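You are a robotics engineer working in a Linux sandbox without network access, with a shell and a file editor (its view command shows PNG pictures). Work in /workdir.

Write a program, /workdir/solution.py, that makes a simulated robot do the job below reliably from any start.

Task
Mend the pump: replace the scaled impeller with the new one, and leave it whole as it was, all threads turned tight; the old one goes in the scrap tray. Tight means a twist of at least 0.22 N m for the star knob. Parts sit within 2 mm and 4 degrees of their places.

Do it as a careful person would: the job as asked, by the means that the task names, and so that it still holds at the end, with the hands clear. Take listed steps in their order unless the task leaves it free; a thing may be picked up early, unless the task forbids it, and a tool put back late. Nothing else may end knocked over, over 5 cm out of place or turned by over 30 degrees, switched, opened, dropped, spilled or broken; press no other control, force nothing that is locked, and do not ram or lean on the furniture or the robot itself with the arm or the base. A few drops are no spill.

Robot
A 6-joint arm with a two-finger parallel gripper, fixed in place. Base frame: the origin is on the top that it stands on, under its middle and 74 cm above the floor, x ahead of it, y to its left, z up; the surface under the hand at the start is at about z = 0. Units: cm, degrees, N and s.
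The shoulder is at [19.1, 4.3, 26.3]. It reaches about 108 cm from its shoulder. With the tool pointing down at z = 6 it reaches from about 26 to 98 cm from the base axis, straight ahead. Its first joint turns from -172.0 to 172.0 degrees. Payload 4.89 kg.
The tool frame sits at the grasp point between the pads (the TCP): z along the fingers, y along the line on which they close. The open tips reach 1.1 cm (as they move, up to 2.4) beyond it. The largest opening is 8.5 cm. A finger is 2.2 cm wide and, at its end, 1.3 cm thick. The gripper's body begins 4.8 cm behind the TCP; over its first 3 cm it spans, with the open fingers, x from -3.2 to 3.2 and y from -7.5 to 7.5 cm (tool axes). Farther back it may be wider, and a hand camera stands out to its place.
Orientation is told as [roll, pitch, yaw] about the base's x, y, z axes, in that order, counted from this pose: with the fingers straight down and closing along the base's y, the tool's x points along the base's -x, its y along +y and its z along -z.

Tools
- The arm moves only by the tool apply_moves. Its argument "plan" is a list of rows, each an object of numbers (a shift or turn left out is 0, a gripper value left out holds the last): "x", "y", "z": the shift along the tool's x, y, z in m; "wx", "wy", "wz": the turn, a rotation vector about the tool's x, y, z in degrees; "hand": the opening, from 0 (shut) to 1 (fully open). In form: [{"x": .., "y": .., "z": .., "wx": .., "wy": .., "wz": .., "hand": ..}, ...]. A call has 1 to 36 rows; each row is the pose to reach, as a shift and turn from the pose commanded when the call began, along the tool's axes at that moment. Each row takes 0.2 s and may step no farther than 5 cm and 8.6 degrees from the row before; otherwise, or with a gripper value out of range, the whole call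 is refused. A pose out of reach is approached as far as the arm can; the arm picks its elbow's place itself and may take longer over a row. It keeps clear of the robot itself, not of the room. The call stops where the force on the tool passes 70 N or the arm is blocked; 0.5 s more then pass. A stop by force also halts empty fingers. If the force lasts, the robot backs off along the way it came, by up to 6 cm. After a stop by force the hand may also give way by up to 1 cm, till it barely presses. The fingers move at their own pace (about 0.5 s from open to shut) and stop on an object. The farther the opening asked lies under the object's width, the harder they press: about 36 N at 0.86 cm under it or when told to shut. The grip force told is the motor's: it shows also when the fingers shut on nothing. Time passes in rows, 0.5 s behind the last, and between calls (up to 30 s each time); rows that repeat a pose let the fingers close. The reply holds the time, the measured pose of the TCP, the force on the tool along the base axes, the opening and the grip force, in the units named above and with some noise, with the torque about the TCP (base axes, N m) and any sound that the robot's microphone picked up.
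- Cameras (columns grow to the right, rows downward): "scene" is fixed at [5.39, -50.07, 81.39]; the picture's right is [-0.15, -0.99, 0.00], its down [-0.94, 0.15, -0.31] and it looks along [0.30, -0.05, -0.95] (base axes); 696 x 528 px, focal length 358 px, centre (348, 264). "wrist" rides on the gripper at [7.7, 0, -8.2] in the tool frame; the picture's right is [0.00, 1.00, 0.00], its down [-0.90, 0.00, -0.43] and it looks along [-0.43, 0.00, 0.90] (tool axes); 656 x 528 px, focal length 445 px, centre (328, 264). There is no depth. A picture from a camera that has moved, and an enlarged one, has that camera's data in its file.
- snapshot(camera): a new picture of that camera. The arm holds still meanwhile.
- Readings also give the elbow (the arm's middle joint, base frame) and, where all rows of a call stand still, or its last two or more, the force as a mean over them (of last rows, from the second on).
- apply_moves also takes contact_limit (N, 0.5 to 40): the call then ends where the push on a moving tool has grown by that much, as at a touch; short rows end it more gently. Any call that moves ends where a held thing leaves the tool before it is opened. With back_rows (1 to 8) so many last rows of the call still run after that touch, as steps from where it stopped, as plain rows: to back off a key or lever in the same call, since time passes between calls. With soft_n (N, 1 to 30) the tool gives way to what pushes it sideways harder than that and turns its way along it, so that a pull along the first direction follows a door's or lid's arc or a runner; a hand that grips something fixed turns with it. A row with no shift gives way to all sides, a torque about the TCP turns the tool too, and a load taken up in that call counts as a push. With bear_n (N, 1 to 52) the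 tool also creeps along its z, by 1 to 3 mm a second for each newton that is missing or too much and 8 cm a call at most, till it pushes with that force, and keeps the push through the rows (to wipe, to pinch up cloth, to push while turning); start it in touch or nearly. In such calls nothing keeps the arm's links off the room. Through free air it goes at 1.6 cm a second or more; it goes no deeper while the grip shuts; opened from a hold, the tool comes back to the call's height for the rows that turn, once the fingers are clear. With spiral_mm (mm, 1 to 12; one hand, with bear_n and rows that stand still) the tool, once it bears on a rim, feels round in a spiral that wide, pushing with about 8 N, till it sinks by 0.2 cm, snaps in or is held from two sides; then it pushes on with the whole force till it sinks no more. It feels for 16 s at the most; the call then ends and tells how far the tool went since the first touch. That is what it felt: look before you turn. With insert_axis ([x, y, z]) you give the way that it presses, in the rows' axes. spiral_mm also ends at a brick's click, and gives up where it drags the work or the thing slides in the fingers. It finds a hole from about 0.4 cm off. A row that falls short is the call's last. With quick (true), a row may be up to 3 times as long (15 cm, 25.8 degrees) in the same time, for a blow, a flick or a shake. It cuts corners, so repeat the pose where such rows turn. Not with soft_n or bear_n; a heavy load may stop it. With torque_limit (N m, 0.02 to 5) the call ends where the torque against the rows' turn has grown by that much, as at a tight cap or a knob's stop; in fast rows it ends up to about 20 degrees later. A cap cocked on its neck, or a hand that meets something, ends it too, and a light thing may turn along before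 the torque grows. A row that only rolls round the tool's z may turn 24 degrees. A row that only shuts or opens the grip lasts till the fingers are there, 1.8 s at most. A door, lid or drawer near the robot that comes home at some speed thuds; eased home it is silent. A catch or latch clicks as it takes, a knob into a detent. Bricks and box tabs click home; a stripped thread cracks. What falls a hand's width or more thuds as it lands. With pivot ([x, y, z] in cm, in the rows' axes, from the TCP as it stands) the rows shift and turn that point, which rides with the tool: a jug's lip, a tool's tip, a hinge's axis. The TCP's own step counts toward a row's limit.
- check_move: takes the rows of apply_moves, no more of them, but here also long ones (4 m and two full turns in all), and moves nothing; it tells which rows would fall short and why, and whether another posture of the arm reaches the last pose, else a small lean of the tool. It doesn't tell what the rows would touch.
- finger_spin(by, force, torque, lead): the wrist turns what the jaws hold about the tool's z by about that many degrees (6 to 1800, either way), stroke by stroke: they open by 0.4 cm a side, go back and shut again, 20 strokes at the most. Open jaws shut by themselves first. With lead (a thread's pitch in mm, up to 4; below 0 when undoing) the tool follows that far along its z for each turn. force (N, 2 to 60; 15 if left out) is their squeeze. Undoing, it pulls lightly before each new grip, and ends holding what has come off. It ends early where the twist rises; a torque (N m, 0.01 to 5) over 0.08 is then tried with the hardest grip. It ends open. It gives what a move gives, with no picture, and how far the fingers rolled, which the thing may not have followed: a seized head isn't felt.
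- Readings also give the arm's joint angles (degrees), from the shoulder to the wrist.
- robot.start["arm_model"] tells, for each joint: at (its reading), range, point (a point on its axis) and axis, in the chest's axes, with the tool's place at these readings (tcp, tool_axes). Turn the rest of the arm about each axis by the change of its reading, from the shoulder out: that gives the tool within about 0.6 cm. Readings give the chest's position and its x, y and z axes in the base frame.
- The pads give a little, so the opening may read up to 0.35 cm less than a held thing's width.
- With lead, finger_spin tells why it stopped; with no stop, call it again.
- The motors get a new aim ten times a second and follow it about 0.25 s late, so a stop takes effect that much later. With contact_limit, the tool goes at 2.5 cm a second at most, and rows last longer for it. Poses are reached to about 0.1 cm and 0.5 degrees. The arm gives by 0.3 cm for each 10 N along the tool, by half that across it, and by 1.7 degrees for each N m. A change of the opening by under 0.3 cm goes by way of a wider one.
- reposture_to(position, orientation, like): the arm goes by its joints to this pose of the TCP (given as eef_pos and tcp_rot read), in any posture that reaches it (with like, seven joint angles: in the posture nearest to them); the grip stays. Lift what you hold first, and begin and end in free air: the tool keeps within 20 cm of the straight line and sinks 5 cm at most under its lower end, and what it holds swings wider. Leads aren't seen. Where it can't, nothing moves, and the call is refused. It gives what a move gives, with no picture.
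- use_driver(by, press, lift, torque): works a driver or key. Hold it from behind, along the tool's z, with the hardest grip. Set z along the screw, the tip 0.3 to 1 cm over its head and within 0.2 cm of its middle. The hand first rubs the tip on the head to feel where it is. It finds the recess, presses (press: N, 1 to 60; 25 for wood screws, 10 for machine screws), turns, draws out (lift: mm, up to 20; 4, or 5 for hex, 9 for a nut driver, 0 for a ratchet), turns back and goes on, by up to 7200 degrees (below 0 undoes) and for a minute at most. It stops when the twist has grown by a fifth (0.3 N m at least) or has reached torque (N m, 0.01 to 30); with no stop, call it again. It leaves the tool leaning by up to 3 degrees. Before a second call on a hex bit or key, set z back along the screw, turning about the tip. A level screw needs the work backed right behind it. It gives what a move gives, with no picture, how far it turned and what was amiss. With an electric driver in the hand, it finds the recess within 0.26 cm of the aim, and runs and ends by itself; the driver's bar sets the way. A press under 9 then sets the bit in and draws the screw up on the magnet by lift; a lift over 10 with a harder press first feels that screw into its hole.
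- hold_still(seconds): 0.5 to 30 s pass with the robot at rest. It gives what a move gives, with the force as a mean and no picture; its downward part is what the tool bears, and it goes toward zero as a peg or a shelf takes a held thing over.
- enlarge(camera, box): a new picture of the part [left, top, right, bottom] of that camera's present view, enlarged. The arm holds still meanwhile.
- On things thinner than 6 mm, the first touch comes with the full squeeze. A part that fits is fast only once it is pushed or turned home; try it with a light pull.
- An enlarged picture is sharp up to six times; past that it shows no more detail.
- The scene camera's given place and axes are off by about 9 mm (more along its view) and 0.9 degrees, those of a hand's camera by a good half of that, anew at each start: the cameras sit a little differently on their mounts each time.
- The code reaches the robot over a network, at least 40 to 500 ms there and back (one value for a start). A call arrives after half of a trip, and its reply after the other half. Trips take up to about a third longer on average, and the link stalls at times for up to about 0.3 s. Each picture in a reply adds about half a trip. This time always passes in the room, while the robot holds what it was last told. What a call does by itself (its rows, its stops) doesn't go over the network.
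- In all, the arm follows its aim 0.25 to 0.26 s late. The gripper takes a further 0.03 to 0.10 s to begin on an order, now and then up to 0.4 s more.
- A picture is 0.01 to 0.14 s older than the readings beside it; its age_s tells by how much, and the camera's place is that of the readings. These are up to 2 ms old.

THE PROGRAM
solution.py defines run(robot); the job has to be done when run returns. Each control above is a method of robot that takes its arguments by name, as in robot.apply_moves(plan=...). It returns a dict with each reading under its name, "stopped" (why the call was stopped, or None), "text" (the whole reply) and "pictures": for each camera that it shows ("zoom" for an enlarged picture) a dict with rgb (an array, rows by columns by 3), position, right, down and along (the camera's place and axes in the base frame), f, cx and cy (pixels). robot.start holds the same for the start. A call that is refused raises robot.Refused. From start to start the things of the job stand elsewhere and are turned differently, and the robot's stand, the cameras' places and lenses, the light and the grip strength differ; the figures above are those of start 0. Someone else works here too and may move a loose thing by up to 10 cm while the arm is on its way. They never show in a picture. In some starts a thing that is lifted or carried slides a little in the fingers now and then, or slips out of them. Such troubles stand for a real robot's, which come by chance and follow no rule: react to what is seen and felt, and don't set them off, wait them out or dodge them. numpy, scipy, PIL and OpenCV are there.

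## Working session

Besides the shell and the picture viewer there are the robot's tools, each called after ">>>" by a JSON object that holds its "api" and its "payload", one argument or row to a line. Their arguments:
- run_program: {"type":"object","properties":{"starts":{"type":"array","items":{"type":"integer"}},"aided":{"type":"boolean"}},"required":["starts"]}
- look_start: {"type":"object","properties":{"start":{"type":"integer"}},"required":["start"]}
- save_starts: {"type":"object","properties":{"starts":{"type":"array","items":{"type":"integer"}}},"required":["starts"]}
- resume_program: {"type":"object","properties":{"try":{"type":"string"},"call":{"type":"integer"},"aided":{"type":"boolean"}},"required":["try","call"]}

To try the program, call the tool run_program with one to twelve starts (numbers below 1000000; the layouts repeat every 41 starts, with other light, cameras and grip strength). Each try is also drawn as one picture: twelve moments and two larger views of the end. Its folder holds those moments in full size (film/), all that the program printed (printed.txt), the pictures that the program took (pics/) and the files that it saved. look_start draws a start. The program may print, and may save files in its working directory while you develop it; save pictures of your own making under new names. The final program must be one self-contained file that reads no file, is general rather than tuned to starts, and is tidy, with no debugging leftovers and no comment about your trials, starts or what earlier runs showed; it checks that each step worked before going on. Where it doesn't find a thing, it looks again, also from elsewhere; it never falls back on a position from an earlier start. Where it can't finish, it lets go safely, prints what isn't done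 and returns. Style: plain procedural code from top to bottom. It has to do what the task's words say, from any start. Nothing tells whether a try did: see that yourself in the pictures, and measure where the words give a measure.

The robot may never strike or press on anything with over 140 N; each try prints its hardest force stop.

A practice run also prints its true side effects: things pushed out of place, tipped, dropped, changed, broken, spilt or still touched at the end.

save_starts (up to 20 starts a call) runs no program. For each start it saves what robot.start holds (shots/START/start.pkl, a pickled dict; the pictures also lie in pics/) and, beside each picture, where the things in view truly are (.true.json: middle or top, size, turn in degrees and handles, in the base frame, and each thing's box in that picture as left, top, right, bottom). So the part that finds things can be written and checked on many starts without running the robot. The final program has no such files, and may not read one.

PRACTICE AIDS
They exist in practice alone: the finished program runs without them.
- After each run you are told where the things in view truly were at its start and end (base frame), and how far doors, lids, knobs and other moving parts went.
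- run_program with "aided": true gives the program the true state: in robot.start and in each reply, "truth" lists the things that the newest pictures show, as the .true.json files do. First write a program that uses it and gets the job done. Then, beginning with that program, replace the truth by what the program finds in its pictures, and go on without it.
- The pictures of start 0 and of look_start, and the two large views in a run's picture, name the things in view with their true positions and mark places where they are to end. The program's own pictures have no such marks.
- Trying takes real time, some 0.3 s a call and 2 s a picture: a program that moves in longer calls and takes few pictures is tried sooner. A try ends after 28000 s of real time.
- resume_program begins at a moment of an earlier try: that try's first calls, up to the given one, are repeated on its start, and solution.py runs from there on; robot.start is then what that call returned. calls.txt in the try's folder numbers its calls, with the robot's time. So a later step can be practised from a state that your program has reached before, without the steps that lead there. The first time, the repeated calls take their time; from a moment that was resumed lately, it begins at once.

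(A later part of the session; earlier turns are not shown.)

```bash
cd /workdir; cat src/a_head.py src/b_vision.py
```

```text
"""Mend the spa pump: take it apart, swap the impeller, and build it up again.

Lengths are in cm and angles in degrees. A pose is a pair (position, rotation matrix).
The hand's frame lies at the TCP and is level with the base frame when the fingers point down:
they close along its y, and the camera stands out towards its -x.
"""
from contextlib import suppress
from types import SimpleNamespace

import cv2
import numpy as np
from scipy.ndimage import distance_transform_edt
from scipy.optimize import least_squares
from scipy.spatial.transform import Rotation

UP = np.array([0.0, 0.0, 1.0])
LEVEL = np.eye(3)


# ---------------------------------------------------------------- geometry

def turn(vector):
    return Rotation.from_rotvec(vector, degrees=True).as_matrix()


def turn_of(rotation):
    return Rotation.from_matrix(rotation).as_rotvec(degrees=True)


def yawed(angle):
    return turn([0, 0, angle])


def yaw_of(rotation):
    """How far a frame is turned about the vertical, apart from its lean."""
    return np.degrees(np.arctan2(rotation[1, 0] - rotation[0, 1], rotation[0, 0] + rotation[1, 1]))


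def tilt_of(rotation):
    return np.degrees(np.arccos(np.clip(rotation[2, 2], -1, 1)))


def angle_between(first, second):
    return np.linalg.norm(turn_of(first.T @ second))


def unit(vector):
    return vector / max(np.linalg.norm(vector), 1e-9)


def wrap(angle, period=360):
    return (angle + period / 2) % period - period / 2


def ramp(values, low, high):
    return np.clip((values - low) / (high - low), 0, 1).astype(np.float32)


def at_height(point, z):
    return np.array([point[0], point[1], z], float)


def apart(a, b):
    """Level distance between points."""
    return np.linalg.norm(np.asarray(a)[..., :2] - np.asarray(b)[..., :2], axis=-1)


def place(pose, points):
    return np.asarray(points, float) @ pose[1].T + pose[0]


def compose(first, second):
    return place(first, second[0]), first[1] @ second[1]


def inverse(pose):
    return -pose[0] @ pose[1], pose[1].T


def raised(pose, height):
    return pose[0] + height * UP, pose[1]


def backed(pose, distance):
    """A pose drawn back along its own z."""
    return place(pose, distance * UP), pose[1]


def box_corners(xs, ys, zs):
    return np.array([[x, y, z] for x in xs for y in ys for z in zs], float)


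# ---------------------------------------------------------------- the things

def rim(z, radius, x=0.0, lobes=0.0, count=72):
    angle = np.arange(count) * 2 * np.pi / count
    radius = radius * (1 + lobes * np.cos(6 * angle))
    return np.c_[x + radius * np.sin(angle), radius * np.cos(angle), np.full(count, z)]


def drum(low, high, radius, x=0.0, lobes=0.0):
    return [rim(low, radius, x, lobes), rim(high, radius, x, lobes)]


def oblong(z, length, width):
    ring = rim(z, 1.0)
    ring[:, :2] *= [length / 2, width / 2] / np.linalg.norm(ring[:, :2], 40, axis=1, keepdims=True)
    return ring


# Each shape stands on z = 0.
#   contrast: by how much its colours stand out from their surroundings at the least;
#   solids: pairs of rims that make up its outline; lines: rims that show on its top or its foot;
#   bulk: upright cylinders (x, y, radius, low, high) that it fills; repeat: the turn after which it looks the same;
#   rests: the tilts at which it can lie; hold: the height of the TCP when it is taken straight from above;
#   grips: where else it can be taken (height, how far that lies beyond the TCP, width, slants against its axis).
KNOB = dict(
    name="star knob", colours=["dark"], contrast=0.7, height=2.7, radius=1.9, repeat=60, width=3.5, hold=2.8,
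    solids=np.array([drum(0, 1.55, 0.93), drum(1.55, 2.45, 1.73, lobes=0.09),
                     [rim(2.45, 1.73, lobes=0.09), rim(2.7, 1.54, lobes=0.09)]]),
    lines=[rim(2.7, 1.54, lobes=0.09), rim(0, 0.9, count=36)],
    bulk=[(0, 0, 0.95, 0, 1.55), (0, 0, 1.8, 1.55, 2.7)], rests=(0, 56, 90, 180),
    grips=[(2.1, 1.4, 3.6, (-30, -15, 15, 30, 45, 60, 75, 90, 105)), (-0.1, 1.4, 1.85, (135, 145, 180))])
COVER = dict(
    name="cover", colours=["grey"], contrast=0.4, height=5.0, radius=7.8, repeat=180, width=4.45, hold=4.6,
    solids=np.array([drum(0, 0.7, 4.0), drum(0.7, 1.3, 5.3), drum(1.3, 4.85, 2.25)]
                    + [drum(0.7, 1.4, radius, side * x) for side in (-1, 1) for radius, x in ((0.9, 5.5), (1.2, 6.6))]),
    lines=[rim(5.0, 1.6), rim(5.0, 2.1), rim(0, 3.58, count=144), rim(0.7, 1.58)]
    + [rim(z, 0.38, x, count=24) for z in (0.7, 1.4) for x in (-6.6, 6.6)],
    bulk=[(0, 0, 4.0, 0, 0.7), (0, 0, 5.3, 0.7, 1.3), (0, 0, 2.25, 1.3, 5)]
    + [(x, 0, 1.3, 0.7, 1.4) for x in (-6.6, 6.6)], rests=(0, 10, 20, 35, 65, 132, 180),
    grips=[(3.9, 1.4, 4.45, (-80, -60, -45, -30, -15, 15, 30, 45, 60, 80)),
           (-0.78, 0.47, 8.0, (-128, -115, 115, 128)), (0.7, 1.4, 8.0, (180,))])
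IMPELLER = dict(
    name="new impeller", colours=["blue", "dark"], contrast=0.4, height=7.0, radius=3.5, repeat=0, width=2.2, hold=7.4,
    solids=np.array([drum(0, 3.8, 1.5), drum(3.85, 4.0, 3.47), drum(4.0, 6.9, 1.1)]),
    lines=[rim(7.0, 1.02), rim(7.0, 0.39, count=24), rim(0, 1.45)],
    bulk=[(0, 0, 1.5, 0, 3.8), (0, 0, 3.5, 3.8, 4.7), (0, 0, 1.1, 4.7, 7)], rests=(0, 62, 130),
    grips=[(6.5, 1.4, 2.2, (-30, -15, 15, 30, 45, 60, 75)), (1.5, 1.4, 3.0, (85, 100, 115, 130, 145, 160, 180))])
SCALED = dict(IMPELLER, name="scaled impeller", colours=["tan", "dark"])
TRAY = dict(
    name="scrap tray", colours=["red"], contrast=0.4, height=3.5, radius=8.5, repeat=180,
    solids=np.array([[oblong(0, 12.8, 10.8), oblong(0.5, 13.8, 11.8)],
                     [oblong(0.5, 13.8, 11.8), oblong(3.3, 13.8, 11.8)]]),
    lines=[], bulk=[(x, y, 0.4, 0, 3.5) for x, y, _ in oblong(0, 13.4, 11.4)[::2]], rests=(0,))
BARE_COVER = dict(COVER, solids=COVER["solids"][1:3], lines=COVER["lines"][:2])
TRAY_FLOOR, TRAY_INSIDE = 0.4, (6.7, 5.7)

# The leaflet leans back on its stand, with the wall behind it. Its frame lies in the middle of its lower edge.
LEAFLET_WIDTH = 42
LEAFLET_BULK = [(x, y, 1.5, 0, min(26.5, 2 * y)) for x in np.arange(-21, 22, 3.0) for y in np.arange(1.5, 19, 2.5)]
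WALL_BULK = [(0, 534, 500, 0, 200)]

# The robot's own stand, and the pole of the scene camera on it.
STAND_BULK = [(1.5, -5.5, 21, 0, 10), (-9, -17, 4, 0, 200)]

# The pump: the height of each part's foot when it is in place, its studs, and the bulk of its body.
IMPELLER_SEAT, COVER_SEAT, KNOB_SEAT = 5.9, 10.6, 12.0
STUD_X, STUD_TOP, PUMP_DECK, PUMP_TOP, PUMP_RADIUS = 6.6, 13.0, 11.3, 15.6, 9.5
THREAD_START, PITCH, TIGHT = 12.6, 1.0, 0.35
OUTLET_BULK = [(2 * side, y * side, 1.4, 8.8, 11) for side in (-1, 1) for y in (5.3, 6.3, 7.3)]
PUMP_BULK = ([(0, 0, 5.3, 0, 9.6)] + [(x, y, 0.6, 9.6, PUMP_DECK) for x, y, _ in rim(0, 4.7, count=24)]
             + [(x, 0, 1.6, 9.5, PUMP_DECK) for x in (-STUD_X, STUD_X)]
             + [(x, 0, 0.3, PUMP_DECK, STUD_TOP) for x in (-STUD_X, STUD_X)])

# The hand: the tool's axes and the camera in the hand's frame, and how far it may lean.
TOOL_AXES = np.diag([-1.0, 1.0, -1.0])
CAMERA_AT = np.array([-7.7, 0.0, 8.3])
CAMERA_AXES = np.array([[0, 1, 0], [0.9026, 0, 0.4305], [0.4305, 0, -0.9026]])
WIDEST, MOST_LEAN, APPROACH = 8.5, 55, 10

# The arm: its reach from the shoulder to the forearm's end, and the room that its links need.
# The wrist: its steps from there sideways, ahead and down to the TCP, and how far it may turn.
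ARM_LENGTH, ARM_RADIUS = 81.0, 7.0
WRIST_OFFSET, WRIST_LENGTH, HAND_LENGTH, WRIST_RANGE = 13.3, 10.0, 24.2, 160

# The share of an outline that has to lie on edges for a thing to count as seen, as seen well, and beyond doubt.
PUMP_MATCH, PART_MATCH, GOOD_MATCH, SURE_MATCH = 0.45, 0.5, 0.63, 0.75


def tip_reach(opening):
    """How far the finger tips reach beyond the TCP at this opening."""
    return np.sqrt(5.7 ** 2 - (opening / 2 - 0.63) ** 2) - 3.3


def middle(shape, pose):
    return place(pose, shape["height"] / 2 * UP)


def lowest(shape, pose):
    return place(pose, shape["solids"])[..., 2].min()


def resting(shape, rotation, point):
    """The pose in which a shape, so turned, has its middle over a point and its lowest part at that point's height."""
    pose = (np.zeros(3), rotation)
    return point - at_height(middle(shape, pose), lowest(shape, pose)), rotation


def distance_to(bulk, pose, points):
    """How far each point lies outside a bulk; below 0 inside it."""
    x, y, radius, low, high = np.array(bulk).T
    local = place(inverse(pose), points)[..., None]
    beside = np.hypot(local[..., 0, :] - x, local[..., 1, :] - y) - radius
    beyond = np.maximum(low - local[..., 2, :], local[..., 2, :] - high)
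    return np.where(np.minimum(beside, beyond) > 0, np.hypot(beside, beyond), np.maximum(beside, beyond)).min(-1)


# ---------------------------------------------------------------- pictures

def colour_maps(rgb):
    """How much each pixel looks like each material. The wooden top serves as the colour reference."""
    logs = np.log(cv2.GaussianBlur(rgb.astype(np.float32), (0, 0), 0.8) + 6)
    warm, yellow, light = logs[..., 0] - logs[..., 1], logs[..., 1] - logs[..., 2], logs[..., 1]
    wood = (warm > 0.04) & (warm < 0.34) & (yellow > 0.22) & (yellow < 0.48) & (light > 4.3)
    if wood.mean() > 0.02:
        warm = warm - np.median(warm[wood]) + 0.17
        yellow = yellow - np.median(yellow[wood]) + 0.30
    light = light - (np.median(light[wood]) if wood.mean() > 0.02 else 5.0)
    neutral = ramp(warm + yellow, 0.36, 0.22) * ramp(warm + yellow, -0.3, -0.15)
    woody = ramp(abs(warm - 0.18), 0.14, 0.09) * ramp(yellow, 0.15, 0.22)
    black = ramp(light, -1.1, -1.5) * ramp(warm, 0.5, 0.3) * ramp(warm + yellow, -0.5, -0.3)
    return dict(wood=woody * ramp(light, -1.0, -0.7),
                tan=ramp(warm, 0.4, 0.3) * ramp(yellow, 0.12, 0.22) * ramp(light, -0.1, -0.35),
                grey=neutral * ramp(light, -0.65, -0.3),
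                dark=np.maximum(neutral * ramp(light, -0.03, -0.28), black),
                blue=ramp(warm + yellow, -0.25, -0.45) * ramp(warm, -0.03, -0.1),
                red=ramp(warm, 0.42, 0.6))


def camera_of(picture, mount):
    """The camera's place and axes, corrected by a shift and a turn in its own frame."""
    u, _, v = np.linalg.svd(np.array([picture["right"], picture["down"], picture["along"]], float))
    axes = u @ v
    return dict(origin=np.asarray(picture["position"], float) + mount[:3] @ axes, axes=turn(mount[3:]) @ axes,
                f=picture["f"], centre=np.array([picture["cx"], picture["cy"]]) - 0.5)


def project(camera, points):
    local = (points - camera["origin"]) @ camera["axes"].T
    return camera["centre"] + camera["f"] * local[..., :2] / np.maximum(local[..., 2:], 0.5)


def hide(view, points):
    """Leave out of a view what lies behind these points."""
    pixels = np.clip(project(view, points.reshape(-1, 3)), -4000, 4000)
    cv2.fillConvexPoly(view["clear"], cv2.convexHull(pixels.round().astype(np.int32)), 0)


def view_of(picture, mount=np.zeros(6), opening=None):
    """A picture made ready for measuring. With an opening it is the hand's, and the fingers are left out."""
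    rgb = np.asarray(picture["rgb"])
    view = dict(camera_of(picture, mount), **colour_maps(rgb), picture=picture,
                smooth=cv2.GaussianBlur(rgb.astype(np.float32), (0, 0), 0.6), clear=np.zeros(rgb.shape[:2], np.float32))
    view["clear"][3:-3, 3:-3] = 1
    if opening is not None:
        given = camera_of(picture, np.zeros(6))
        rotation = given["axes"].T @ CAMERA_AXES
        view["hand"] = (given["origin"] - rotation @ CAMERA_AT, rotation)
        tip, inner = -tip_reach(opening), opening / 2
        for side in (-1, 1):
            finger = box_corners((-1.15, 1.15), side * np.array([inner - 0.08, inner + 1.4]), (tip - 0.1, tip + 5.0))
            link = box_corners((-1.5, 1.5), side * np.array([inner + 0.2, inner + 3.9]), (tip + 4.1, 4.5))
            hide(view, place(view["hand"], finger))
            hide(view, place(view["hand"], link))
    return view


def sample(image, pixels):
    """Values of an image at (column, row) positions; 0 outside of it."""
    flat = np.asarray(pixels, np.float32).reshape(len(pixels), -1, 2)
    values = cv2.remap(image, flat[..., 0], flat[..., 1], cv2.INTER_LINEAR, borderMode=cv2.BORDER_CONSTANT)
    return values.reshape(pixels.shape[:-1] + image.shape[2:])


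def silhouette(flat_solids, size):
    """The area that solids cover, given their rims in pixels."""
    mask = np.zeros(size, np.uint8)
    for low, high in np.round(np.clip(flat_solids, -4000, 4000) * 16).astype(np.int32):
        for cap in (low, high):
            cv2.fillPoly(mask, [cap], 1, shift=4)
        for quad in np.stack([low, np.roll(low, 3, 0), np.roll(high, 3, 0), high], 1)[::3]:
            cv2.fillConvexPoly(mask, quad, 1, shift=4)
    return mask.astype(np.float32)


# ---------------------------------------------------------------- fine fit on edges

def outline(view, shape, pose):
    """Points of the shape (in its own frame) that show as edges, with their normals in the picture."""
    mask = silhouette(project(view, place(pose, shape["solids"])), view["clear"].shape)
    eye = place(inverse(pose), view["origin"])
    points, tangents = [], []
    for low, high in shape["solids"]:
        along = np.roll(low, -1, 0) - np.roll(low, 1, 0)
        facing = (np.cross(high - low, along) * (eye - low)).sum(1) > 0
        for ring, cap_facing in ((low, eye[2] < low[0, 2]), (high, eye[2] > high[0, 2])):
            points.append(ring[facing != cap_facing])
            tangents.append(along[facing != cap_facing])
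        for i in np.flatnonzero(facing != np.roll(facing, 1)):
            shares = np.linspace(0, 1, int((high[0, 2] - low[0, 2]) / 0.2) + 2)[1:-1, None]
            points.append(low[i] + shares * (high[i] - low[i]))
            tangents.append(np.tile(high[i] - low[i], (len(shares), 1)))
    contour = sum(map(len, points))
    for ring in shape["lines"]:
        if (eye[2] - ring[0, 2]) * (1 if ring[0, 2] > 1 else -1) > 0.3 * np.linalg.norm(eye - ring.mean(0)):
            points.append(ring)
            tangents.append(np.roll(ring, -1, 0) - np.roll(ring, 1, 0))
    points, tangents = np.vstack(points), np.vstack(tangents)
    pixels = project(view, place(pose, points))
    along = project(view, place(pose, points + 0.01 * tangents)) - pixels
    normals = np.c_[-along[:, 1], along[:, 0]] / np.maximum(np.linalg.norm(along, axis=1, keepdims=True), 1e-9)
    covered = np.minimum(sample(mask, pixels + 2 * normals), sample(mask, pixels - 2 * normals)) > 0.5
    keep = (~covered | (np.arange(len(points)) >= contour)) & (sample(view["clear"], pixels) > 0.9)
    return points[keep], normals[keep]


def edges_near(view, pixels, normals, reach):
    """The best edge within reach pixels along each normal, and whether there is one."""
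    steps = np.arange(-reach - 1.0, reach + 1.1, 0.5)
    across = pixels[:, None] + steps[:, None] * normals[:, None]
    along = np.c_[normals[:, 1], -normals[:, 0]][:, None]
    profile = sum(sample(view["smooth"], across + k * along) for k in (-1, 0, 1)) / 3
    slope = np.linalg.norm(profile[:, 2:] - profile[:, :-2], axis=2) / np.sqrt(profile[:, 1:-1].mean(2) + 20)
    before, here, after = slope[:, :-2], slope[:, 1:-1], slope[:, 2:]
    strength = (here >= before) * (here > after) * here * (sample(view["clear"], across[:, 2:-2]) > 0.9)
    best = (np.sqrt(strength) * np.exp(-0.5 * (steps[2:-2] / reach) ** 2)).argmax(1)
    a, b, c, found = (values[np.arange(len(pixels)), best] for values in (before, here, after, strength))
    offset = steps[2:-2][best] + np.clip(0.25 * (a - c) / np.minimum(a - 2 * b + c, -1e-6), -0.5, 0.5)
    return pixels + offset[:, None] * normals, found > 0.35


def nudged(pose, shape, change):
    """A pose after a shift and a turn about the shape's upper middle."""
    pivot = place(pose, [0, 0, 0.7 * shape["height"]])
    rotation = turn(change[3:])
    return pivot + change[:3] + rotation @ (pose[0] - pivot), rotation @ pose[1]


def fit(view, shape, pose, freedom, reaches=(10, 7, 5, 3, 2, 2)):
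    """Refine a pose on the picture's edges; freedom tells how far it may be off along and about each base axis.

    Gives the share of the outline that lies on edges, and the pose."""
    change, stiffness, quality = np.zeros(6), np.asarray(freedom, float) ** -2, 0.0
    for reach in reaches:
        points, normals = outline(view, shape, nudged(pose, shape, change))
        if len(points) < 25:
            return 0.0, pose

        def pixels(values):
            return project(view, place(nudged(pose, shape, values), points))

        targets, found = edges_near(view, pixels(change), normals, reach)
        here = pixels(change)
        slopes = np.array([((pixels(change + step) - here) * normals).sum(1) for step in 0.01 * np.eye(6)]).T / 0.01
        for scale in (reach / 2, reach / 3, reach / 4):
            misses = ((targets - pixels(change)) * normals).sum(1)
            weighted = slopes.T * found / (1 + (misses / scale) ** 2) / (2 + reach)
            change += np.linalg.solve(weighted @ slopes + np.diag(stiffness), weighted @ misses - stiffness * change)
        quality = np.mean(found & (abs(((targets - pixels(change)) * normals).sum(1)) < 1.0))
    return quality, nudged(pose, shape, change)


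def best_of(results):
    """The best of several (quality, pose)."""
    return max(results, key=lambda result: result[0], default=(0.0, None))


def fit_resting(view, shape, pose, slack=1.0, lift=0.2, tip=0.1):
    """Fit a shape that may be off by slack sideways, by lift in height and by tip in tilt. A knob may have any spin."""
    freedom = (slack, slack, lift, tip, tip, 20 if shape["repeat"] or tilt_of(pose[1]) > 10 else 0.1)
    return best_of(fit(view, shape, (pose[0], pose[1] @ yawed(spin)), freedom)
                   for spin in ((0, 20, 40) if shape["repeat"] == 60 else (0,)))


def all_colours(view, shape):
    """How much each pixel looks like the shape; its first colour counts double."""
    return (view[shape["colours"][0]] + np.maximum.reduce([view[colour] for colour in shape["colours"]])) / 2


def margin_of(mask, width):
    return cv2.dilate(mask, cv2.getStructuringElement(cv2.MORPH_ELLIPSE, (2 * width + 1,) * 2)) - mask


def contrast_of(view, shape, pose):
    """How much of a shape's visible area has its colours, and how much more than of the margin round it."""
    area = silhouette(project(view, place(pose, shape["solids"])), view["clear"].shape)
    margin = margin_of(area, int(min(20, 0.4 * view["f"] / np.linalg.norm(pose[0] - view["origin"]))) + 1)
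    inside, around = ((all_colours(view, shape) * mask * view["clear"]).sum() / max((mask * view["clear"]).sum(), 1)
                      for mask in (area, margin))
    return inside, inside - around


# ---------------------------------------------------------------- coarse search on a level grid

def level_grid(centre, radius, cell):
    steps = np.arange(-round(radius / cell), round(radius / cell) + 1) * cell
    x, y = np.meshgrid(centre[0] + steps, centre[1] + steps)
    return np.dstack([x, y, np.zeros_like(x)])


def plan_of(view, colour, grid, z):
    """A colour map laid flat on the level z, where the picture shows that level at all, and z."""
    pixels = project(view, grid + z * UP)
    seen = sample(view["clear"], pixels)
    return sample(colour, pixels) * seen, seen, z


def match(view, plan, solids, centre, cell):
    """For each cell of a plan: how well solids, shifted there from the centre, fill that colour and stand out."""
    rays = solids - view["origin"]
    flat = (view["origin"] + rays * (plan[2] - view["origin"][2]) / rays[..., 2:] - centre)[..., :2] / cell
    band = int(np.clip(round(0.8 / cell), 1, 4))
    half = int(min(np.abs(flat).max(), 20 / cell)) + band + 2
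    inside = silhouette(flat + half, (2 * half + 1, 2 * half + 1))
    means = []
    for kernel in (inside, margin_of(inside, band)):
        colour, seen = (cv2.filter2D(layer, -1, kernel / max(kernel.sum(), 1), borderType=cv2.BORDER_CONSTANT)
                        for layer in plan[:2])
        means.append(colour / np.maximum(seen, 0.7))
    return means[0] - 0.7 * means[1]


def peaks(scores, rotations, grid, z, count, spacing):
    """The best (score, pose) that lie well apart, from one map of scores for each rotation."""
    score, found = scores.max(0), []
    for _ in range(count):
        row, column = np.unravel_index(score.argmax(), score.shape)
        pose = (at_height(grid[row, column], z), rotations[scores[:, row, column].argmax()])
        found.append((score[row, column], pose))
        score[apart(grid, grid[row, column]) < spacing] = -9
    return found


def search_pump(view, centre, radius, cell, count=1):
    """Likely poses of the cover on the whole pump: grey between two dark knobs, with wood around."""
    grid = level_grid(centre, radius + 14, cell)
    grey, dark = plan_of(view, view["grey"], grid, 12.5), plan_of(view, view["dark"], grid, 14.2)
    wood, seen = (cv2.blur(layer, (round(24 / cell),) * 2) for layer in plan_of(view, view["wood"], grid, 6.0)[:2])
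    rotations, scores = [yawed(yaw) for yaw in range(0, 180, 6)], []
    for rotation in rotations:
        pose = (at_height(centre, COVER_SEAT), rotation)
        cover = match(view, grey, place(pose, COVER["solids"]), pose[0], cell)
        knobs = [match(view, dark, place(pose, [drum(2.9, 4.1, 1.7, x)]), pose[0], cell) for x in (-STUD_X, STUD_X)]
        scores.append(np.minimum.reduce([cover + 0.1] + knobs) + (cover + sum(knobs)) / 3)
    scores = np.array(scores) * ramp(wood / np.maximum(seen, 0.3), 0.1, 0.35) * (apart(grid, centre) <= radius)
    return peaks(scores, rotations, grid, COVER_SEAT, count, 10)


def search_leaflet(views, grid):
    """The (score, pose) of the leaflet's lower edge: paper behind it, and wood before it and at both its ends."""
    contrast, seen = np.sum([plan_of(view, view["grey"] - view["wood"], grid, 0)[:2] for view in views], axis=0)
    rotations, scores = [yawed(yaw) for yaw in range(0, 360, 3)], []
    for rotation in rotations:
        along, behind, _ = np.moveaxis(level_grid((0, 0), LEAFLET_WIDTH / 2 + 5, 1.0) @ rotation, 2, 0)
        sheet = (abs(along) < LEAFLET_WIDTH / 2) & (abs(behind - 1.5) < 1.5)
        border = (abs(along) < LEAFLET_WIDTH / 2 + 4) & (abs(behind) < 3) & ~sheet
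        scores.append(cv2.filter2D(contrast / np.maximum(seen, 1), -1, sheet / sheet.sum() - border / border.sum()))
    return peaks(np.array(scores) / 2, rotations, grid, 0, 1, 1)[0]


def search_turns(view, shape, rotations, centre, radius, cell):
    """A grid round the centre, and for each rotation the scores of the shape when it rests there at that height."""
    grid = level_grid(centre, radius + 1.5 * shape["radius"], cell)
    plan = plan_of(view, all_colours(view, shape), grid, centre[2] + 0.55 * shape["height"])
    scores = [match(view, plan, place(resting(shape, rotation, centre), shape["solids"]), centre, cell)
              for rotation in rotations]
    return grid, np.array(scores) * (apart(grid, centre) <= radius)


def rotations_of(shape, tilts):
    """The turns that look different when a shape rests at these tilts."""
    rotations = []
    for tilt in tilts:
        yaws = range(0, 360, 15) if 0 < tilt < 180 else range(0, 180, 6) if shape["repeat"] == 180 else [0]
        spins = range(0, max(shape["repeat"], 1), 30) if shape is KNOB or 0 < tilt < 180 else [0]
        rotations += [yawed(yaw) @ turn([0, tilt, 0]) @ yawed(spin) for yaw in yaws for spin in spins]
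    return rotations


def search_patches(view, shape, tilts, centre, radius):
    """Points at the centre's height over which a patch of the shape's colour and size shows, the best first."""
    rotations, cell = rotations_of(shape, tilts), max(0.2, shape["radius"] / 20, radius / 120)
    rotations = rotations[::1 + len(rotations) // 16]
    grid, scores = search_turns(view, shape, rotations, centre, radius, cell)
    found = peaks(scores, rotations, grid, centre[2], 12, shape["radius"])
    return [point for score, (point, _) in found if score > 0.25]


def search_postures(view, shape, tilts, patch):
    """The poses at these tilts that fill a patch best, each with its axis pointing another way."""
    rotations, radius, poses = rotations_of(shape, tilts), min(3, 0.5 * shape["radius"]), []
    grid, scores = search_turns(view, shape, rotations, patch, radius, shape["radius"] / 22)
    count, spacing = (40, 0.992) if shape is COVER else (5, 0.9)
    for index in np.argsort(-scores.max((1, 2))):
        score, (point, rotation) = peaks(scores[[index]], [rotations[index]], grid, patch[2], 1, 1)[0]
        if score < 0.25 or len(poses) == count:
            break
        if all(rotation[:, 2] @ pose[1][:, 2] < spacing for pose in poses):
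            poses.append(resting(shape, rotation, point))
    return poses


def fit_patch(view, shape, tilts, patch, lift):
    """The (quality, pose) of each way in which the shape may make this patch, within about lift of its height."""
    found = []
    for guess in search_postures(view, shape, tilts, patch):
        tip = 15 * lift if lift > 0.5 or 10 < tilt_of(guess[1]) < 170 else 0.1
        quality, pose = fit_resting(view, shape, guess, 1, lift, tip)
        if shape is COVER:
            quality, pose = fit_resting(view, shape, pose, 1, lift, tip)
        if abs(lowest(shape, pose) - patch[2]) < 3.5 * lift:
            found.append((quality - max(0, shape["contrast"] - contrast_of(view, shape, pose)[1]), pose))
    return found


def pump_marks(view, pose):
    """The quality and the top's middle of the cover and of each knob, near a pose of the whole pump."""
    fits = [fit(view, BARE_COVER, pose, (1, 1, 0.7, 0.1, 0.1, 0.1))]
    fits += [fit_resting(view, KNOB, (place((fits[0][1][0], pose[1]), [x, 0, KNOB_SEAT - COVER_SEAT]), LEVEL), 1, 0.3)
             for x in (-STUD_X, STUD_X)]
    return ([quality for quality, _ in fits],
            np.array([place(found, shape["height"] * UP) for (_, found), shape in zip(fits, (COVER, KNOB, KNOB))]))
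```

```bash
cd /workdir; cat src/c_motion.py src/d_finding.py
```

```text
# ---------------------------------------------------------------- moving the arm

def take_reading(job, reply):
    job.reading = reply
    job.hand = (np.array(reply["eef_pos"], float),
                Rotation.from_euler("xyz", reply["tcp_rot"], degrees=True).as_matrix())
    return reply


def heading(job, point):
    """The first joint's angle when the wrist is over this point."""
    x, y = point[:2] - job.base
    return np.degrees(np.arctan2(y, x) - np.arcsin(min(1.0, WRIST_OFFSET / np.hypot(x, y))))


def wrist_angle(job, pose):
    return wrap(heading(job, place(pose, HAND_LENGTH * UP)) - yaw_of(pose[1]))


def arm_points(job, pose):
    """For a pose of the hand: points along the middle of the arm, from the forearm's end to the elbow and the hand."""
    wrist = place(pose, HAND_LENGTH * UP)
    side = yawed(heading(job, wrist))[:, 1]
    knuckle = wrist - WRIST_LENGTH * unit(np.cross(side, pose[1][:, 2]))
    arm_end = knuckle - WRIST_OFFSET * side
    span = job.shoulder - arm_end
    elbow = arm_end + (span + unit(np.cross(side, span)) * np.sqrt(max(0, ARM_LENGTH ** 2 - span @ span))) / 2
    return np.vstack([np.linspace(arm_end, elbow, 9), np.linspace(arm_end - 4 * side, knuckle, 4),
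                      np.linspace(knuckle, wrist, 3)])


def within_reach(job, pose):
    """The pose, moved towards or away from the base as far as the arm needs to get there."""
    x, y, z = place(pose, HAND_LENGTH * UP) - at_height(job.base, HAND_LENGTH)
    nearest = 24 + 17 * ramp(np.degrees(np.arctan2(y, x)), 45, 58) * ramp(z, 5, 28)
    span = arm_points(job, pose)[0] - job.shoulder
    spare = np.sqrt(max(0, ARM_LENGTH ** 2 - span[2] ** 2)) - np.hypot(*span[:2])
    return pose[0] + unit(np.array([x, y, 0])) * np.clip(0, nearest - np.hypot(x, y), spare), pose[1]


def hand_points(width, opening):
    """Points on the fingers, the gripper's body and the camera, in the hand's frame."""
    tip, inner = -tip_reach(width), min(opening, WIDEST) / 2
    sides = np.array([[-1], [1]])
    return np.vstack([box_corners((-1.1, 0, 1.1), (sides * [inner, inner + 1.3]).ravel(), tip + np.arange(4)),
                      box_corners((-2.2, 2.2), (sides * [inner, inner + 3.8]).ravel(), (tip + 4.2,)),
                      box_corners((-4, 0, 4), (-inner - 4.2, -3, 0, 3, inner + 4.2), (4.4,)),
                      box_corners((-10.8, -8.5, -6, 7.2), (-3, 0, 3), (6.6,)),
                      rim(14, 5.5, count=8), rim(20, 7, count=8)])


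def standing_things(job):
    return [thing for thing in job.things if thing is not job.held and not thing.lost]


def gaps_of(job, pose, hull):
    """How far the points of a hull on the hand, and those of the arm, stay from the table and all that is on it."""
    points = np.vstack([place(pose, hull), arm_points(job, pose)])
    bulks = job.fixtures + [(thing.shape["bulk"], thing.pose) for thing in standing_things(job)]
    gaps = np.minimum.reduce([points[:, 2]] + [distance_to(bulk, where, points) for bulk, where in bulks])
    return gaps - ARM_RADIUS * (np.arange(len(points)) >= len(hull))


def send(job, poses, opening=None, **options):
    """Move the hand through poses in one call and keep track of the commanded pose. True if it fell short."""
    rows = []
    for pose in poses:
        shift, rotation = compose(inverse(job.aim), pose)
        values = np.r_[TOOL_AXES @ shift / 100, TOOL_AXES @ turn_of(rotation)]
        rows.append(dict(zip(("x", "y", "z", "wx", "wy", "wz"), values.tolist())))
        if opening is not None:
            rows[-1]["hand"] = float(np.clip(opening / WIDEST, 0, 1))
    reply = take_reading(job, job.robot.apply_moves(plan=rows, **options))
    goal, stopped = poses[-1], reply["stopped"] or ""
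    miss, twist = job.hand[0] - goal[0], turn_of(job.hand[1] @ goal[1].T)
    astray = np.linalg.norm(miss) > 0.5 or np.linalg.norm(twist) > 2
    job.aim = job.hand if stopped or astray else (goal[0] + miss / 3, turn(twist / 3) @ goal[1])
    if job.held and ("left the tool" in stopped or reply["grip_width"] < job.width - 0.8):
        thing, job.held = job.held, None
        thing.pose, thing.lost = compose(job.hand, job.grasp), True
        set_fingers(job, job.width + 1)
        raise RuntimeError(f"the {thing.shape['name']} has slipped out of the fingers")
    return bool(stopped) or astray and "out of reach" in reply["text"]


def follow(job, poses, **options):
    """Move along a path of any length. True if it fell short."""
    return any(send(job, poses[first:first + 30], **options) for first in range(0, len(poses), 30))


def line(start, goal, step=4.0):
    """Even steps from one pose to another."""
    shift, twist = goal[0] - start[0], turn_of(goal[1] @ start[1].T)
    count = int(max(np.linalg.norm(shift) / step, np.linalg.norm(twist) / 7.5)) + 1
    return [(start[0] + shift * k / count, turn(twist * k / count) @ start[1]) for k in range(1, count + 1)]


def sweep(job, start, goal):
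    """Eased steps round the front of the base, with the wrist staying between its stops."""
    ends = []
    for position, rotation in (start, goal):
        x, y = position[:2] - job.base
        ends.append(np.r_[np.hypot(x, y), np.arctan2(y, x), position[2], wrist_angle(job, (position, rotation)),
                          turn_of(rotation @ yawed(-yaw_of(rotation)))])

    def pose_at(share):
        radius, bearing, z, wrist, *lean = ends[0] + share * (ends[1] - ends[0])
        position = np.r_[job.base + radius * np.array([np.cos(bearing), np.sin(bearing)]), z]
        position, leaning = within_reach(job, (position, turn(lean)))
        return position, leaning @ yawed(heading(job, position + HAND_LENGTH * leaning[:, 2]) - wrist)

    rough = [pose_at(share) for share in np.linspace(0, 1, 61)]
    fastest = max(max(np.linalg.norm(b[0] - a[0]) / 4.0, angle_between(a[1], b[1]) / 7.5)
                  for a, b in zip(rough, rough[1:]))
    shares = np.linspace(0, 1, int(60 * 1.5 * fastest) + 2)[1:]
    return [pose_at(share) for share in shares ** 2 * (3 - 2 * shares)]


def glide(job, goal, **options):
    """Move straight through free air."""
    if follow(job, line(job.aim, goal), **options):
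        raise RuntimeError("the arm was stopped on its way")


def touch(job, goal, limit=4.0):
    """Move straight and slowly. True if something was touched on the way."""
    return follow(job, line(job.aim, goal, 0.5), contact_limit=limit)


def settle(job, goal):
    """Bring the measured position of the hand onto the goal, against the play in the joints."""
    for tolerance in (0, 0.04, 0.05, 0.06, 0.08):
        if apart(job.hand[0], goal[0]) < tolerance:
            return
        if tolerance:
            job.aim = (job.hand[0], goal[1])
        glide(job, goal)


def travel(job, goal, opening=None):
    """Rise till the arm, the hand and its load pass over everything, go across, and end over the goal or at it."""
    hull = hand_points(0, WIDEST)
    if job.held:
        hull = np.vstack([hull, place(job.grasp, job.held.shape["solids"][:, :, ::6]).reshape(-1, 3)])
    top = max([STUD_TOP] + [place(thing.pose, thing.shape["solids"])[..., 2].max() for thing in standing_things(job)])
    hang = -min((hull @ rotation[2]).min() for rotation in (job.aim[1], LEVEL, goal[1]))
    routes = []
    for extra in range(0, 21, 4):
        height = max(top + hang + 2.2, goal[0][2]) + extra
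        start = within_reach(job, (at_height(job.aim[0], max(height, job.aim[0][2])), job.aim[1]))
        across = sweep(job, start, (at_height(goal[0], height), goal[1]))
        crowding = max(0, 1 - min(gaps_of(job, pose, hull).min() for pose in across))
        routes.append((crowding + extra / 20, [job.aim] + line(job.aim, start, 2.5) + across))
        if not crowding:
            break
    path = min(routes, key=lambda route: route[0])[1]
    if follow(job, path[1:], opening=opening):
        reached = np.argmin([np.linalg.norm(position - job.hand[0]) + angle_between(rotation, job.hand[1])
                             for position, rotation in path])
        follow(job, line(job.aim, path[max(0, reached - 3)], 2.0))
        raise RuntimeError("the arm was stopped on its way")


def back_off(job, distance=4.5):
    glide(job, within_reach(job, backed(job.aim, distance)))


def set_fingers(job, opening):
    send(job, [job.aim], opening)
    return job.reading["grip_width"]


def hand_for(job, angles):
    """The hand's pose for these joint angles."""
    model = job.robot.start["arm_model"]
    position, rotation = np.array(model["tcp"]), np.array(model["tool_axes"]).T
    for point, axis, change in reversed(list(zip(model["point"], model["axis"], angles - np.array(model["at"])))):
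        swing = turn(change * np.array(axis))
        position, rotation = point + swing @ (position - point), swing @ rotation
    chest = (np.array(job.reading["chest position"]), np.array(job.reading["chest axes"]).T)
    return compose(chest, (position, rotation @ TOOL_AXES))


def take_working_posture(job):
    """If the arm leans backwards over its base, swing it clear of the camera's pole and bring it over the top."""
    for _ in range(3):
        if abs(wrap(job.reading["joint angles"][0] - heading(job, job.hand[0]))) < 30:
            return
        swing = yawed(-35 * np.sign(job.hand[0][1]))
        travel(job, (at_height(job.base, 50) + swing @ at_height(job.hand[0][:2] - job.base, 0), swing @ job.hand[1]))
        for first in job.reading["joint angles"][0] * np.array([0.7, 0.5, 0.3, 0.9]):
            like = np.array([first, -5, 0, 80, 75, 90, first])
            position, rotation = hand_for(job, like)
            orientation = Rotation.from_matrix(rotation).as_euler("xyz", degrees=True)
            try:
                take_reading(job, job.robot.reposture_to(position=position.tolist(), orientation=orientation.tolist(),
                                                         like=like.tolist()))
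            except job.robot.Refused:
                continue
            job.aim = job.hand
            return
    raise RuntimeError("the arm could not be brought into its working posture")


# ---------------------------------------------------------------- finding things

def look(job, past_load=True):
    """A view from the hand's camera. What the hand holds is left out of it, unless that is to be looked at."""
    view = view_of(job.robot.snapshot(camera="wrist")["pictures"]["wrist"], job.mount, job.reading["grip_width"])
    if job.held and past_load:
        for slid in (0, -1.5):
            for solid in place(compose(view["hand"], raised(job.grasp, slid)), job.held.shape["solids"]):
                hide(view, solid)
    return view


def overhead(job, point, height, wrist=None):
    """The hand pointing down over a point, with the wrist at this angle or as it is."""
    wrist = np.clip(wrist_angle(job, job.aim), -WRIST_RANGE, WRIST_RANGE) if wrist is None else wrist
    return at_height(point, height), yawed(heading(job, point) - wrist)


def judge_pump(view, guess):
    """How well the pump fits near a guess, and the cover's pose there."""
    pose = search_pump(view, guess[0], 4, 0.3)[0][1]
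    return np.mean(pump_marks(view, pose)[0]), pose


def pump_in_scene(job):
    view = view_of(job.robot.snapshot(camera="scene")["pictures"]["scene"])
    rows, columns = view["clear"].shape
    results = []
    for _, guess in search_pump(view, at_height(job.base + [25, 0], 0), 95, 0.7, count=3):
        pixels = project(view, guess[0] + box_corners((-14, 14), (-14, 14), (2,)))
        box = np.clip(np.r_[pixels.min(0), pixels.max(0)], 0, [columns, rows] * 2).astype(int)
        if min(box[2:] - box[:2]) > 30:
            zoom = job.robot.enlarge(camera="scene", box=box.tolist())["pictures"]["zoom"]
            results.append(judge_pump(view_of(zoom), guess))
    return best_of(results)


def find_pump(job):
    """A rough pose of the cover on the pump, from the scene camera or else from the hand's."""
    quality, pose = pump_in_scene(job)
    for bearing in np.radians([0, -35, -70, -105, 35, 70]):
        if quality > PUMP_MATCH:
            break
        travel(job, overhead(job, job.base + 45 * np.array([np.cos(bearing), np.sin(bearing)]), 50, 0))
        view = look(job)
        quality, pose = best_of([judge_pump(view, guess) for _, guess in search_pump(view, job.hand[0], 55, 0.6, 3)]
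                                + [pump_in_scene(job)])
    if quality <= PUMP_MATCH:
        raise RuntimeError("the pump was not found")
    return pose


def measure_pump(job, views, guess):
    """Solve for the pump's pose and for how the hand's camera sits on its mount, from views all round."""
    marks = np.array([[0, 0, PUMP_TOP]] + [[x, 0, KNOB_SEAT + KNOB["height"]] for x in (-STUD_X, STUD_X)])
    sightings = []
    for view in views:
        position, rotation = search_pump(view, guess[0], 5, 0.3)[0][1]
        yaw = yaw_of(guess[1]) + wrap(yaw_of(rotation) - yaw_of(guess[1]), 180)
        sightings += [(view["picture"], mark, project(view, top)) for mark, quality, top
                      in zip(marks, *pump_marks(view, (position, yawed(yaw)))) if quality > 0.45]

    def pump(values):
        return at_height(values[6:8], 0), yawed(values[8])

    def misses(values):
        return np.concatenate([project(camera_of(picture, values[:6]), place(pump(values), mark)) - pixel
                               for picture, mark, pixel in sightings] + [values[:6]])

    solution = least_squares(misses, np.r_[job.mount, guess[0][:2], yaw_of(guess[1])], loss="soft_l1", f_scale=0.5)
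    if len(sightings) < 2 * len(views) or np.median(abs(solution.fun)) > 0.8:
        raise RuntimeError("the pump could not be measured")
    job.mount, job.pump = solution.x[:6], pump(solution.x)


def survey(job):
    """Look at the pump and the table round it from above."""
    guess = find_pump(job)
    views = []
    for wrist, height, side in ((-135, 40, 5), (-45, 40, -5), (45, 40, 5), (135, 40, -5), (90, 25, 0), (-90, 25, 0)):
        position, rotation = overhead(job, guess[0], height, wrist)
        travel(job, (position + side * rotation[:, 1], rotation), WIDEST)
        views.append(look(job))
    measure_pump(job, views, guess)
    views = [view_of(view["picture"], job.mount, WIDEST) for view in views[:4]]
    job.grid = level_grid(job.pump[0], 60, 1.0)
    wood, seen = np.sum([plan_of(view, view["wood"], job.grid, 0)[:2] for view in views], axis=0)
    nearest_seen = tuple(distance_transform_edt(seen < 0.5, return_distances=False, return_indices=True))
    job.table = cv2.medianBlur((wood > 0.45 * seen)[nearest_seen].astype(np.uint8), 3) > 0
    job.table |= apart(job.grid, job.pump[0]) < 13
    job.off_table = distance_transform_edt(~job.table).astype(np.float32)
    score, leaflet = search_leaflet(views, job.grid)
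    job.fixtures = [(PUMP_BULK + OUTLET_BULK, job.pump), (STAND_BULK, (np.zeros(3), LEVEL))]
    if score > PART_MATCH:
        job.fixtures.append((LEAFLET_BULK + WALL_BULK, leaflet))
    job.things = job.knobs + [job.cover, job.old, job.new, job.tray]
    for thing in job.things:
        thing.pose = job.pump if thing.lost else seat_of(job, thing)
    for thing in (job.tray, job.new):
        quality, pose = best_of(result for view in views for result in sightings(job, view, thing, 45, upright=True))
        if quality > PART_MATCH:
            thing.pose, thing.lost = pose, False
        else:
            find(job, thing)
        job.table |= apart(job.grid, thing.pose[0]) < thing.shape["radius"] + 3
        job.off_table = distance_transform_edt(~job.table).astype(np.float32)


def seat_of(job, thing):
    return compose(job.pump, (thing.seat, LEVEL))


def could_be(job, view, thing, point):
    """Whether the thing's middle could be seen at this point: over a support, and not in or behind something known."""
    others = [other for other in standing_things(job) if other is not thing]
    bulks = [(other.shape["bulk"], other.pose) for other in others]
    below, sight = np.linspace(point, point - 4 * UP, 9), np.linspace(point, view["origin"], 100)
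    if point[2] < PUMP_DECK - 3:
        supported = sample(job.off_table, (point - job.grid[0, 0])[None, :2])[0] < thing.shape["radius"]
    else:
        supported = any(distance_to(bulk, pose, below).min() < 0.7 for bulk, pose in bulks + [(PUMP_BULK, job.pump)])
    hidden = (sample(view["clear"], project(view, point[None]))[0] < 0.5
              or any(distance_to(bulk, pose, sight).min() < -0.3 for bulk, pose in bulks + job.fixtures)
              or any(np.linalg.norm(middle(other.shape, other.pose) - point) < 2.4 for other in others
                     if other.shape is thing.shape))
    return supported and (thing is job.tray or not hidden)


def sightings(job, view, thing, radius, upright=False):
    """The (quality, pose) of all that may be this thing, on the table near its last place or on top of the pump."""
    shape, last, found = thing.shape, middle(thing.shape, thing.pose), []
    levels = [(at_height(last, 0.1), radius, (0,) if upright else shape["rests"], 1.0 if shape is COVER else 0.2)]
    if not upright and thing is not job.tray and apart(last, job.pump[0]) < radius + PUMP_RADIUS:
        tilts = shape["rests"] + (() if shape["repeat"] else (30, 95))
        heights = (PUMP_DECK, PUMP_TOP - 1) if shape is KNOB else (COVER_SEAT if shape is COVER else PUMP_DECK,)
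        levels += [(at_height(job.pump[0], z), 7.5, tilts, 1.0) for z in heights]
        seats = [raised(seat_of(job, thing), height) for height in (0, 0.6)]
        found += [refitted(view, shape, seat, 0.3, 0.4) for seat in seats
                  if could_be(job, view, thing, middle(shape, seat) + UP)]
    for centre, reach, tilts, lift in levels:
        patches = [patch for patch in search_patches(view, shape, tilts, centre, reach)
                   if could_be(job, view, thing, patch + shape["height"] / 2 * UP)]
        for patch in patches[:3]:
            if best_of(found)[0] < SURE_MATCH:
                found += [(quality, pose) for quality, pose in fit_patch(view, shape, tilts, patch, lift)
                          if could_be(job, view, thing, middle(shape, pose))]
    return sorted((result for result in found if result[0] > PART_MATCH), key=lambda result: -result[0])


def refitted(view, shape, pose, slack, lift):
    """The (quality, pose) of a shape close to a known pose; the quality is 0 if something else is there."""
    askew = 2 < tilt_of(pose[1]) < 178
    quality, found = fit_resting(view, shape, pose, slack, lift, 4 if askew else 0.1)
    near = abs(found[0][2] - pose[0][2]) < 0.9 and contrast_of(view, shape, found)[0] > 0.35
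    return quality * near, found


def spot(job, view, thing, radius):
    """Note the pose of a thing if this view shows it near its last place, and give the quality. Else it is lost."""
    quality, pose = (0, None) if thing.lost else refitted(view, thing.shape, thing.pose, 1.0, 0.2)
    if quality < SURE_MATCH:
        other = best_of(sightings(job, view, thing, radius))
        if quality <= PART_MATCH or other[0] > quality + 0.15:
            quality, pose = other
    thing.lost = pose is None
    if not thing.lost:
        thing.pose = pose
    return quality


def handy(job, points):
    """Whether the hand can work freely at these places of the table."""
    bearing = np.degrees(np.arctan2(points[..., 1] - job.base[1], points[..., 0] - job.base[0]))
    radius = apart(points, job.base)
    return (radius > 34 + 9 * ramp(bearing, 40, 55)) & (radius < 85) & (bearing > -92) & (bearing < 110)


def look_closely(job, thing):
    """Look at the place where a thing is thought to be, with the camera clear of the pump. Gives the quality."""
    point = middle(thing.shape, thing.pose)
    height = point[2] + 8 + 2 * thing.shape["radius"]
    poses = [overhead(job, point, height, wrist) for wrist in range(-150, 151, 30)]
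    scores = [min(apart(place(pose, CAMERA_AT), job.pump[0]), apart(point, job.pump[0]) + 2)
              - angle_between(pose[1], job.aim[1]) / 100 for pose in poses]
    travel(job, poses[np.argmax(scores)], None if job.held else WIDEST)
    return spot(job, look(job), thing, 5)


def find(job, thing):
    """If a thing is lost, look for it round its last place and then round the pump, and check each sighting closely."""
    if not thing.lost:
        return
    last, checked = thing.pose, []
    ring = [job.pump[0] + yawed(angle) @ [22, 0, 0] for angle in range(0, 360, 60)]
    for point, height, wrist in ([(last[0], 32, None), (last[0], 40, -90), (last[0], 40, 90)]
                                 + [(point, 40, wrist) for point in ring if handy(job, point) for wrist in (-90, 90)]):
        travel(job, overhead(job, point, height, wrist), None if job.held else WIDEST)
        thing.pose = (point, LEVEL)
        for _, pose in sightings(job, look(job), thing, height):
            if all(np.linalg.norm(pose[0] - other[0]) > 3 for _, other in checked):
                thing.pose = pose
                checked.append((look_closely(job, thing), thing.pose))
                if checked[-1][0] > GOOD_MATCH:
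                    return
                thing.lost = True
    quality, pose = best_of(checked)
    thing.pose, thing.lost = (pose, False) if quality else (last, True)
    if thing.lost:
        raise RuntimeError(f"the {thing.shape['name']} was not found")


# ---------------------------------------------------------------- room to work in

def strain(job, pose, width, opening):
    """How awkward a pose of the hand is, and the way to it: crowded, leaning, hard to reach, or tried in vain."""
    hull, wrist = hand_points(width, opening), wrist_angle(job, pose)
    cost = (tilt_of(pose[1]) / 50) ** 2 + abs(wrist - wrist_angle(job, job.aim)) / 1000
    cost += ramp(abs(wrist), 120, WRIST_RANGE) / 2 + 1000 * (abs(wrist) > WRIST_RANGE)
    for weight, near in ((1, pose), (0.25, backed(pose, APPROACH))):
        gaps = gaps_of(job, near, hull)
        cost += weight * (3 * np.maximum(0, 0.15 - gaps).sum() + np.maximum(0, 2 - gaps).sum() / 100
                          + 5 * apart(within_reach(job, near)[0], near[0]))
    return cost + sum(np.linalg.norm(tried[0] - pose[0]) < 2 and angle_between(tried[1], pose[1]) < 25
                      for tried in job.tried)


def holding_at(job, pose):
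    """The pose of the hand that brings the held thing to this pose."""
    return compose(pose, inverse(job.grasp))


def strain_holding(job, pose):
    return strain(job, holding_at(job, pose), job.width, job.width + 1.6)


def placing(job, point, step=15):
    """The (ease, pose) in which the held thing is best put down at a point: as upright as the hand can lean."""
    slant, axis = tilt_of(job.grasp[1]), unit(np.cross(job.grasp[1][:, 2], UP))
    rotations = [yawed(yaw) @ turn(share * min(slant, MOST_LEAN) * axis) @ job.grasp[1]
                 for share in ((1, 0.8, 0.5, 0) if slant > 10 else (1,)) for yaw in range(0, 360, step)]
    poses = [resting(job.held.shape, rotation, point) for rotation in rotations]
    return best_of((-strain_holding(job, pose) - tilt_of(pose[1]) / 8, pose) for pose in poses)


def parking_place(job, thing):
    """A bare place on the table, near the pump, with room for the thing and the arm. The cover has first choice."""
    shape, from_pump = thing.shape, apart(job.grid, job.pump[0])
    taken = [(middle(other.shape, other.pose), other.shape["radius"])
             for other in standing_things(job) if other is not thing]
    taken.append((job.pump[0], PUMP_RADIUS + 1.5))
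    if shape is KNOB and min(job.cover.pose[0][2], job.old.pose[0][2]) > IMPELLER_SEAT - 1:
        taken.append((parking_place(job, job.cover), COVER["radius"]))
    from_edge = distance_transform_edt(np.pad(job.table, 1))[1:-1, 1:-1]
    room = np.minimum.reduce([from_edge] + [apart(job.grid, point) - radius for point, radius in taken])
    scores = np.minimum(room, max(4.0, shape["radius"]) + 3) + np.minimum(from_edge, 15) / 4 - from_pump / 12
    scores[~handy(job, job.grid) | (room < shape["radius"])] = -9
    places = []
    for score, (point, _) in peaks(scores[None], [LEVEL], job.grid, 0, 40, 3):
        if score > -9:
            from_above = [overhead(job, point, shape["hold"], wrist) for wrist in (-90, 0, 90)]
            score -= 3 * min(strain(job, pose, shape["width"], shape["width"] + 2.2) for pose in from_above)
            if thing is job.held and tilt_of(job.grasp[1]) > 20:
                score += 2 * placing(job, point, 45)[0]
            places.append((score, point))
    if not places:
        raise RuntimeError(f"there is no room to put the {shape['name']} down")
    return best_of(places)[1]


def is_bare(job, view, point, radius):
    """Whether the view shows nothing but table round this point. What else it shows there is noted."""
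    wood, seen, _ = plan_of(view, view["wood"], job.grid, 0)
    taken = cv2.medianBlur((seen - wood > 0.5).astype(np.uint8), 3) > 0
    job.table &= ~(taken & (apart(job.grid, point) < radius))
    return not taken[apart(job.grid, point) < radius].any()
```

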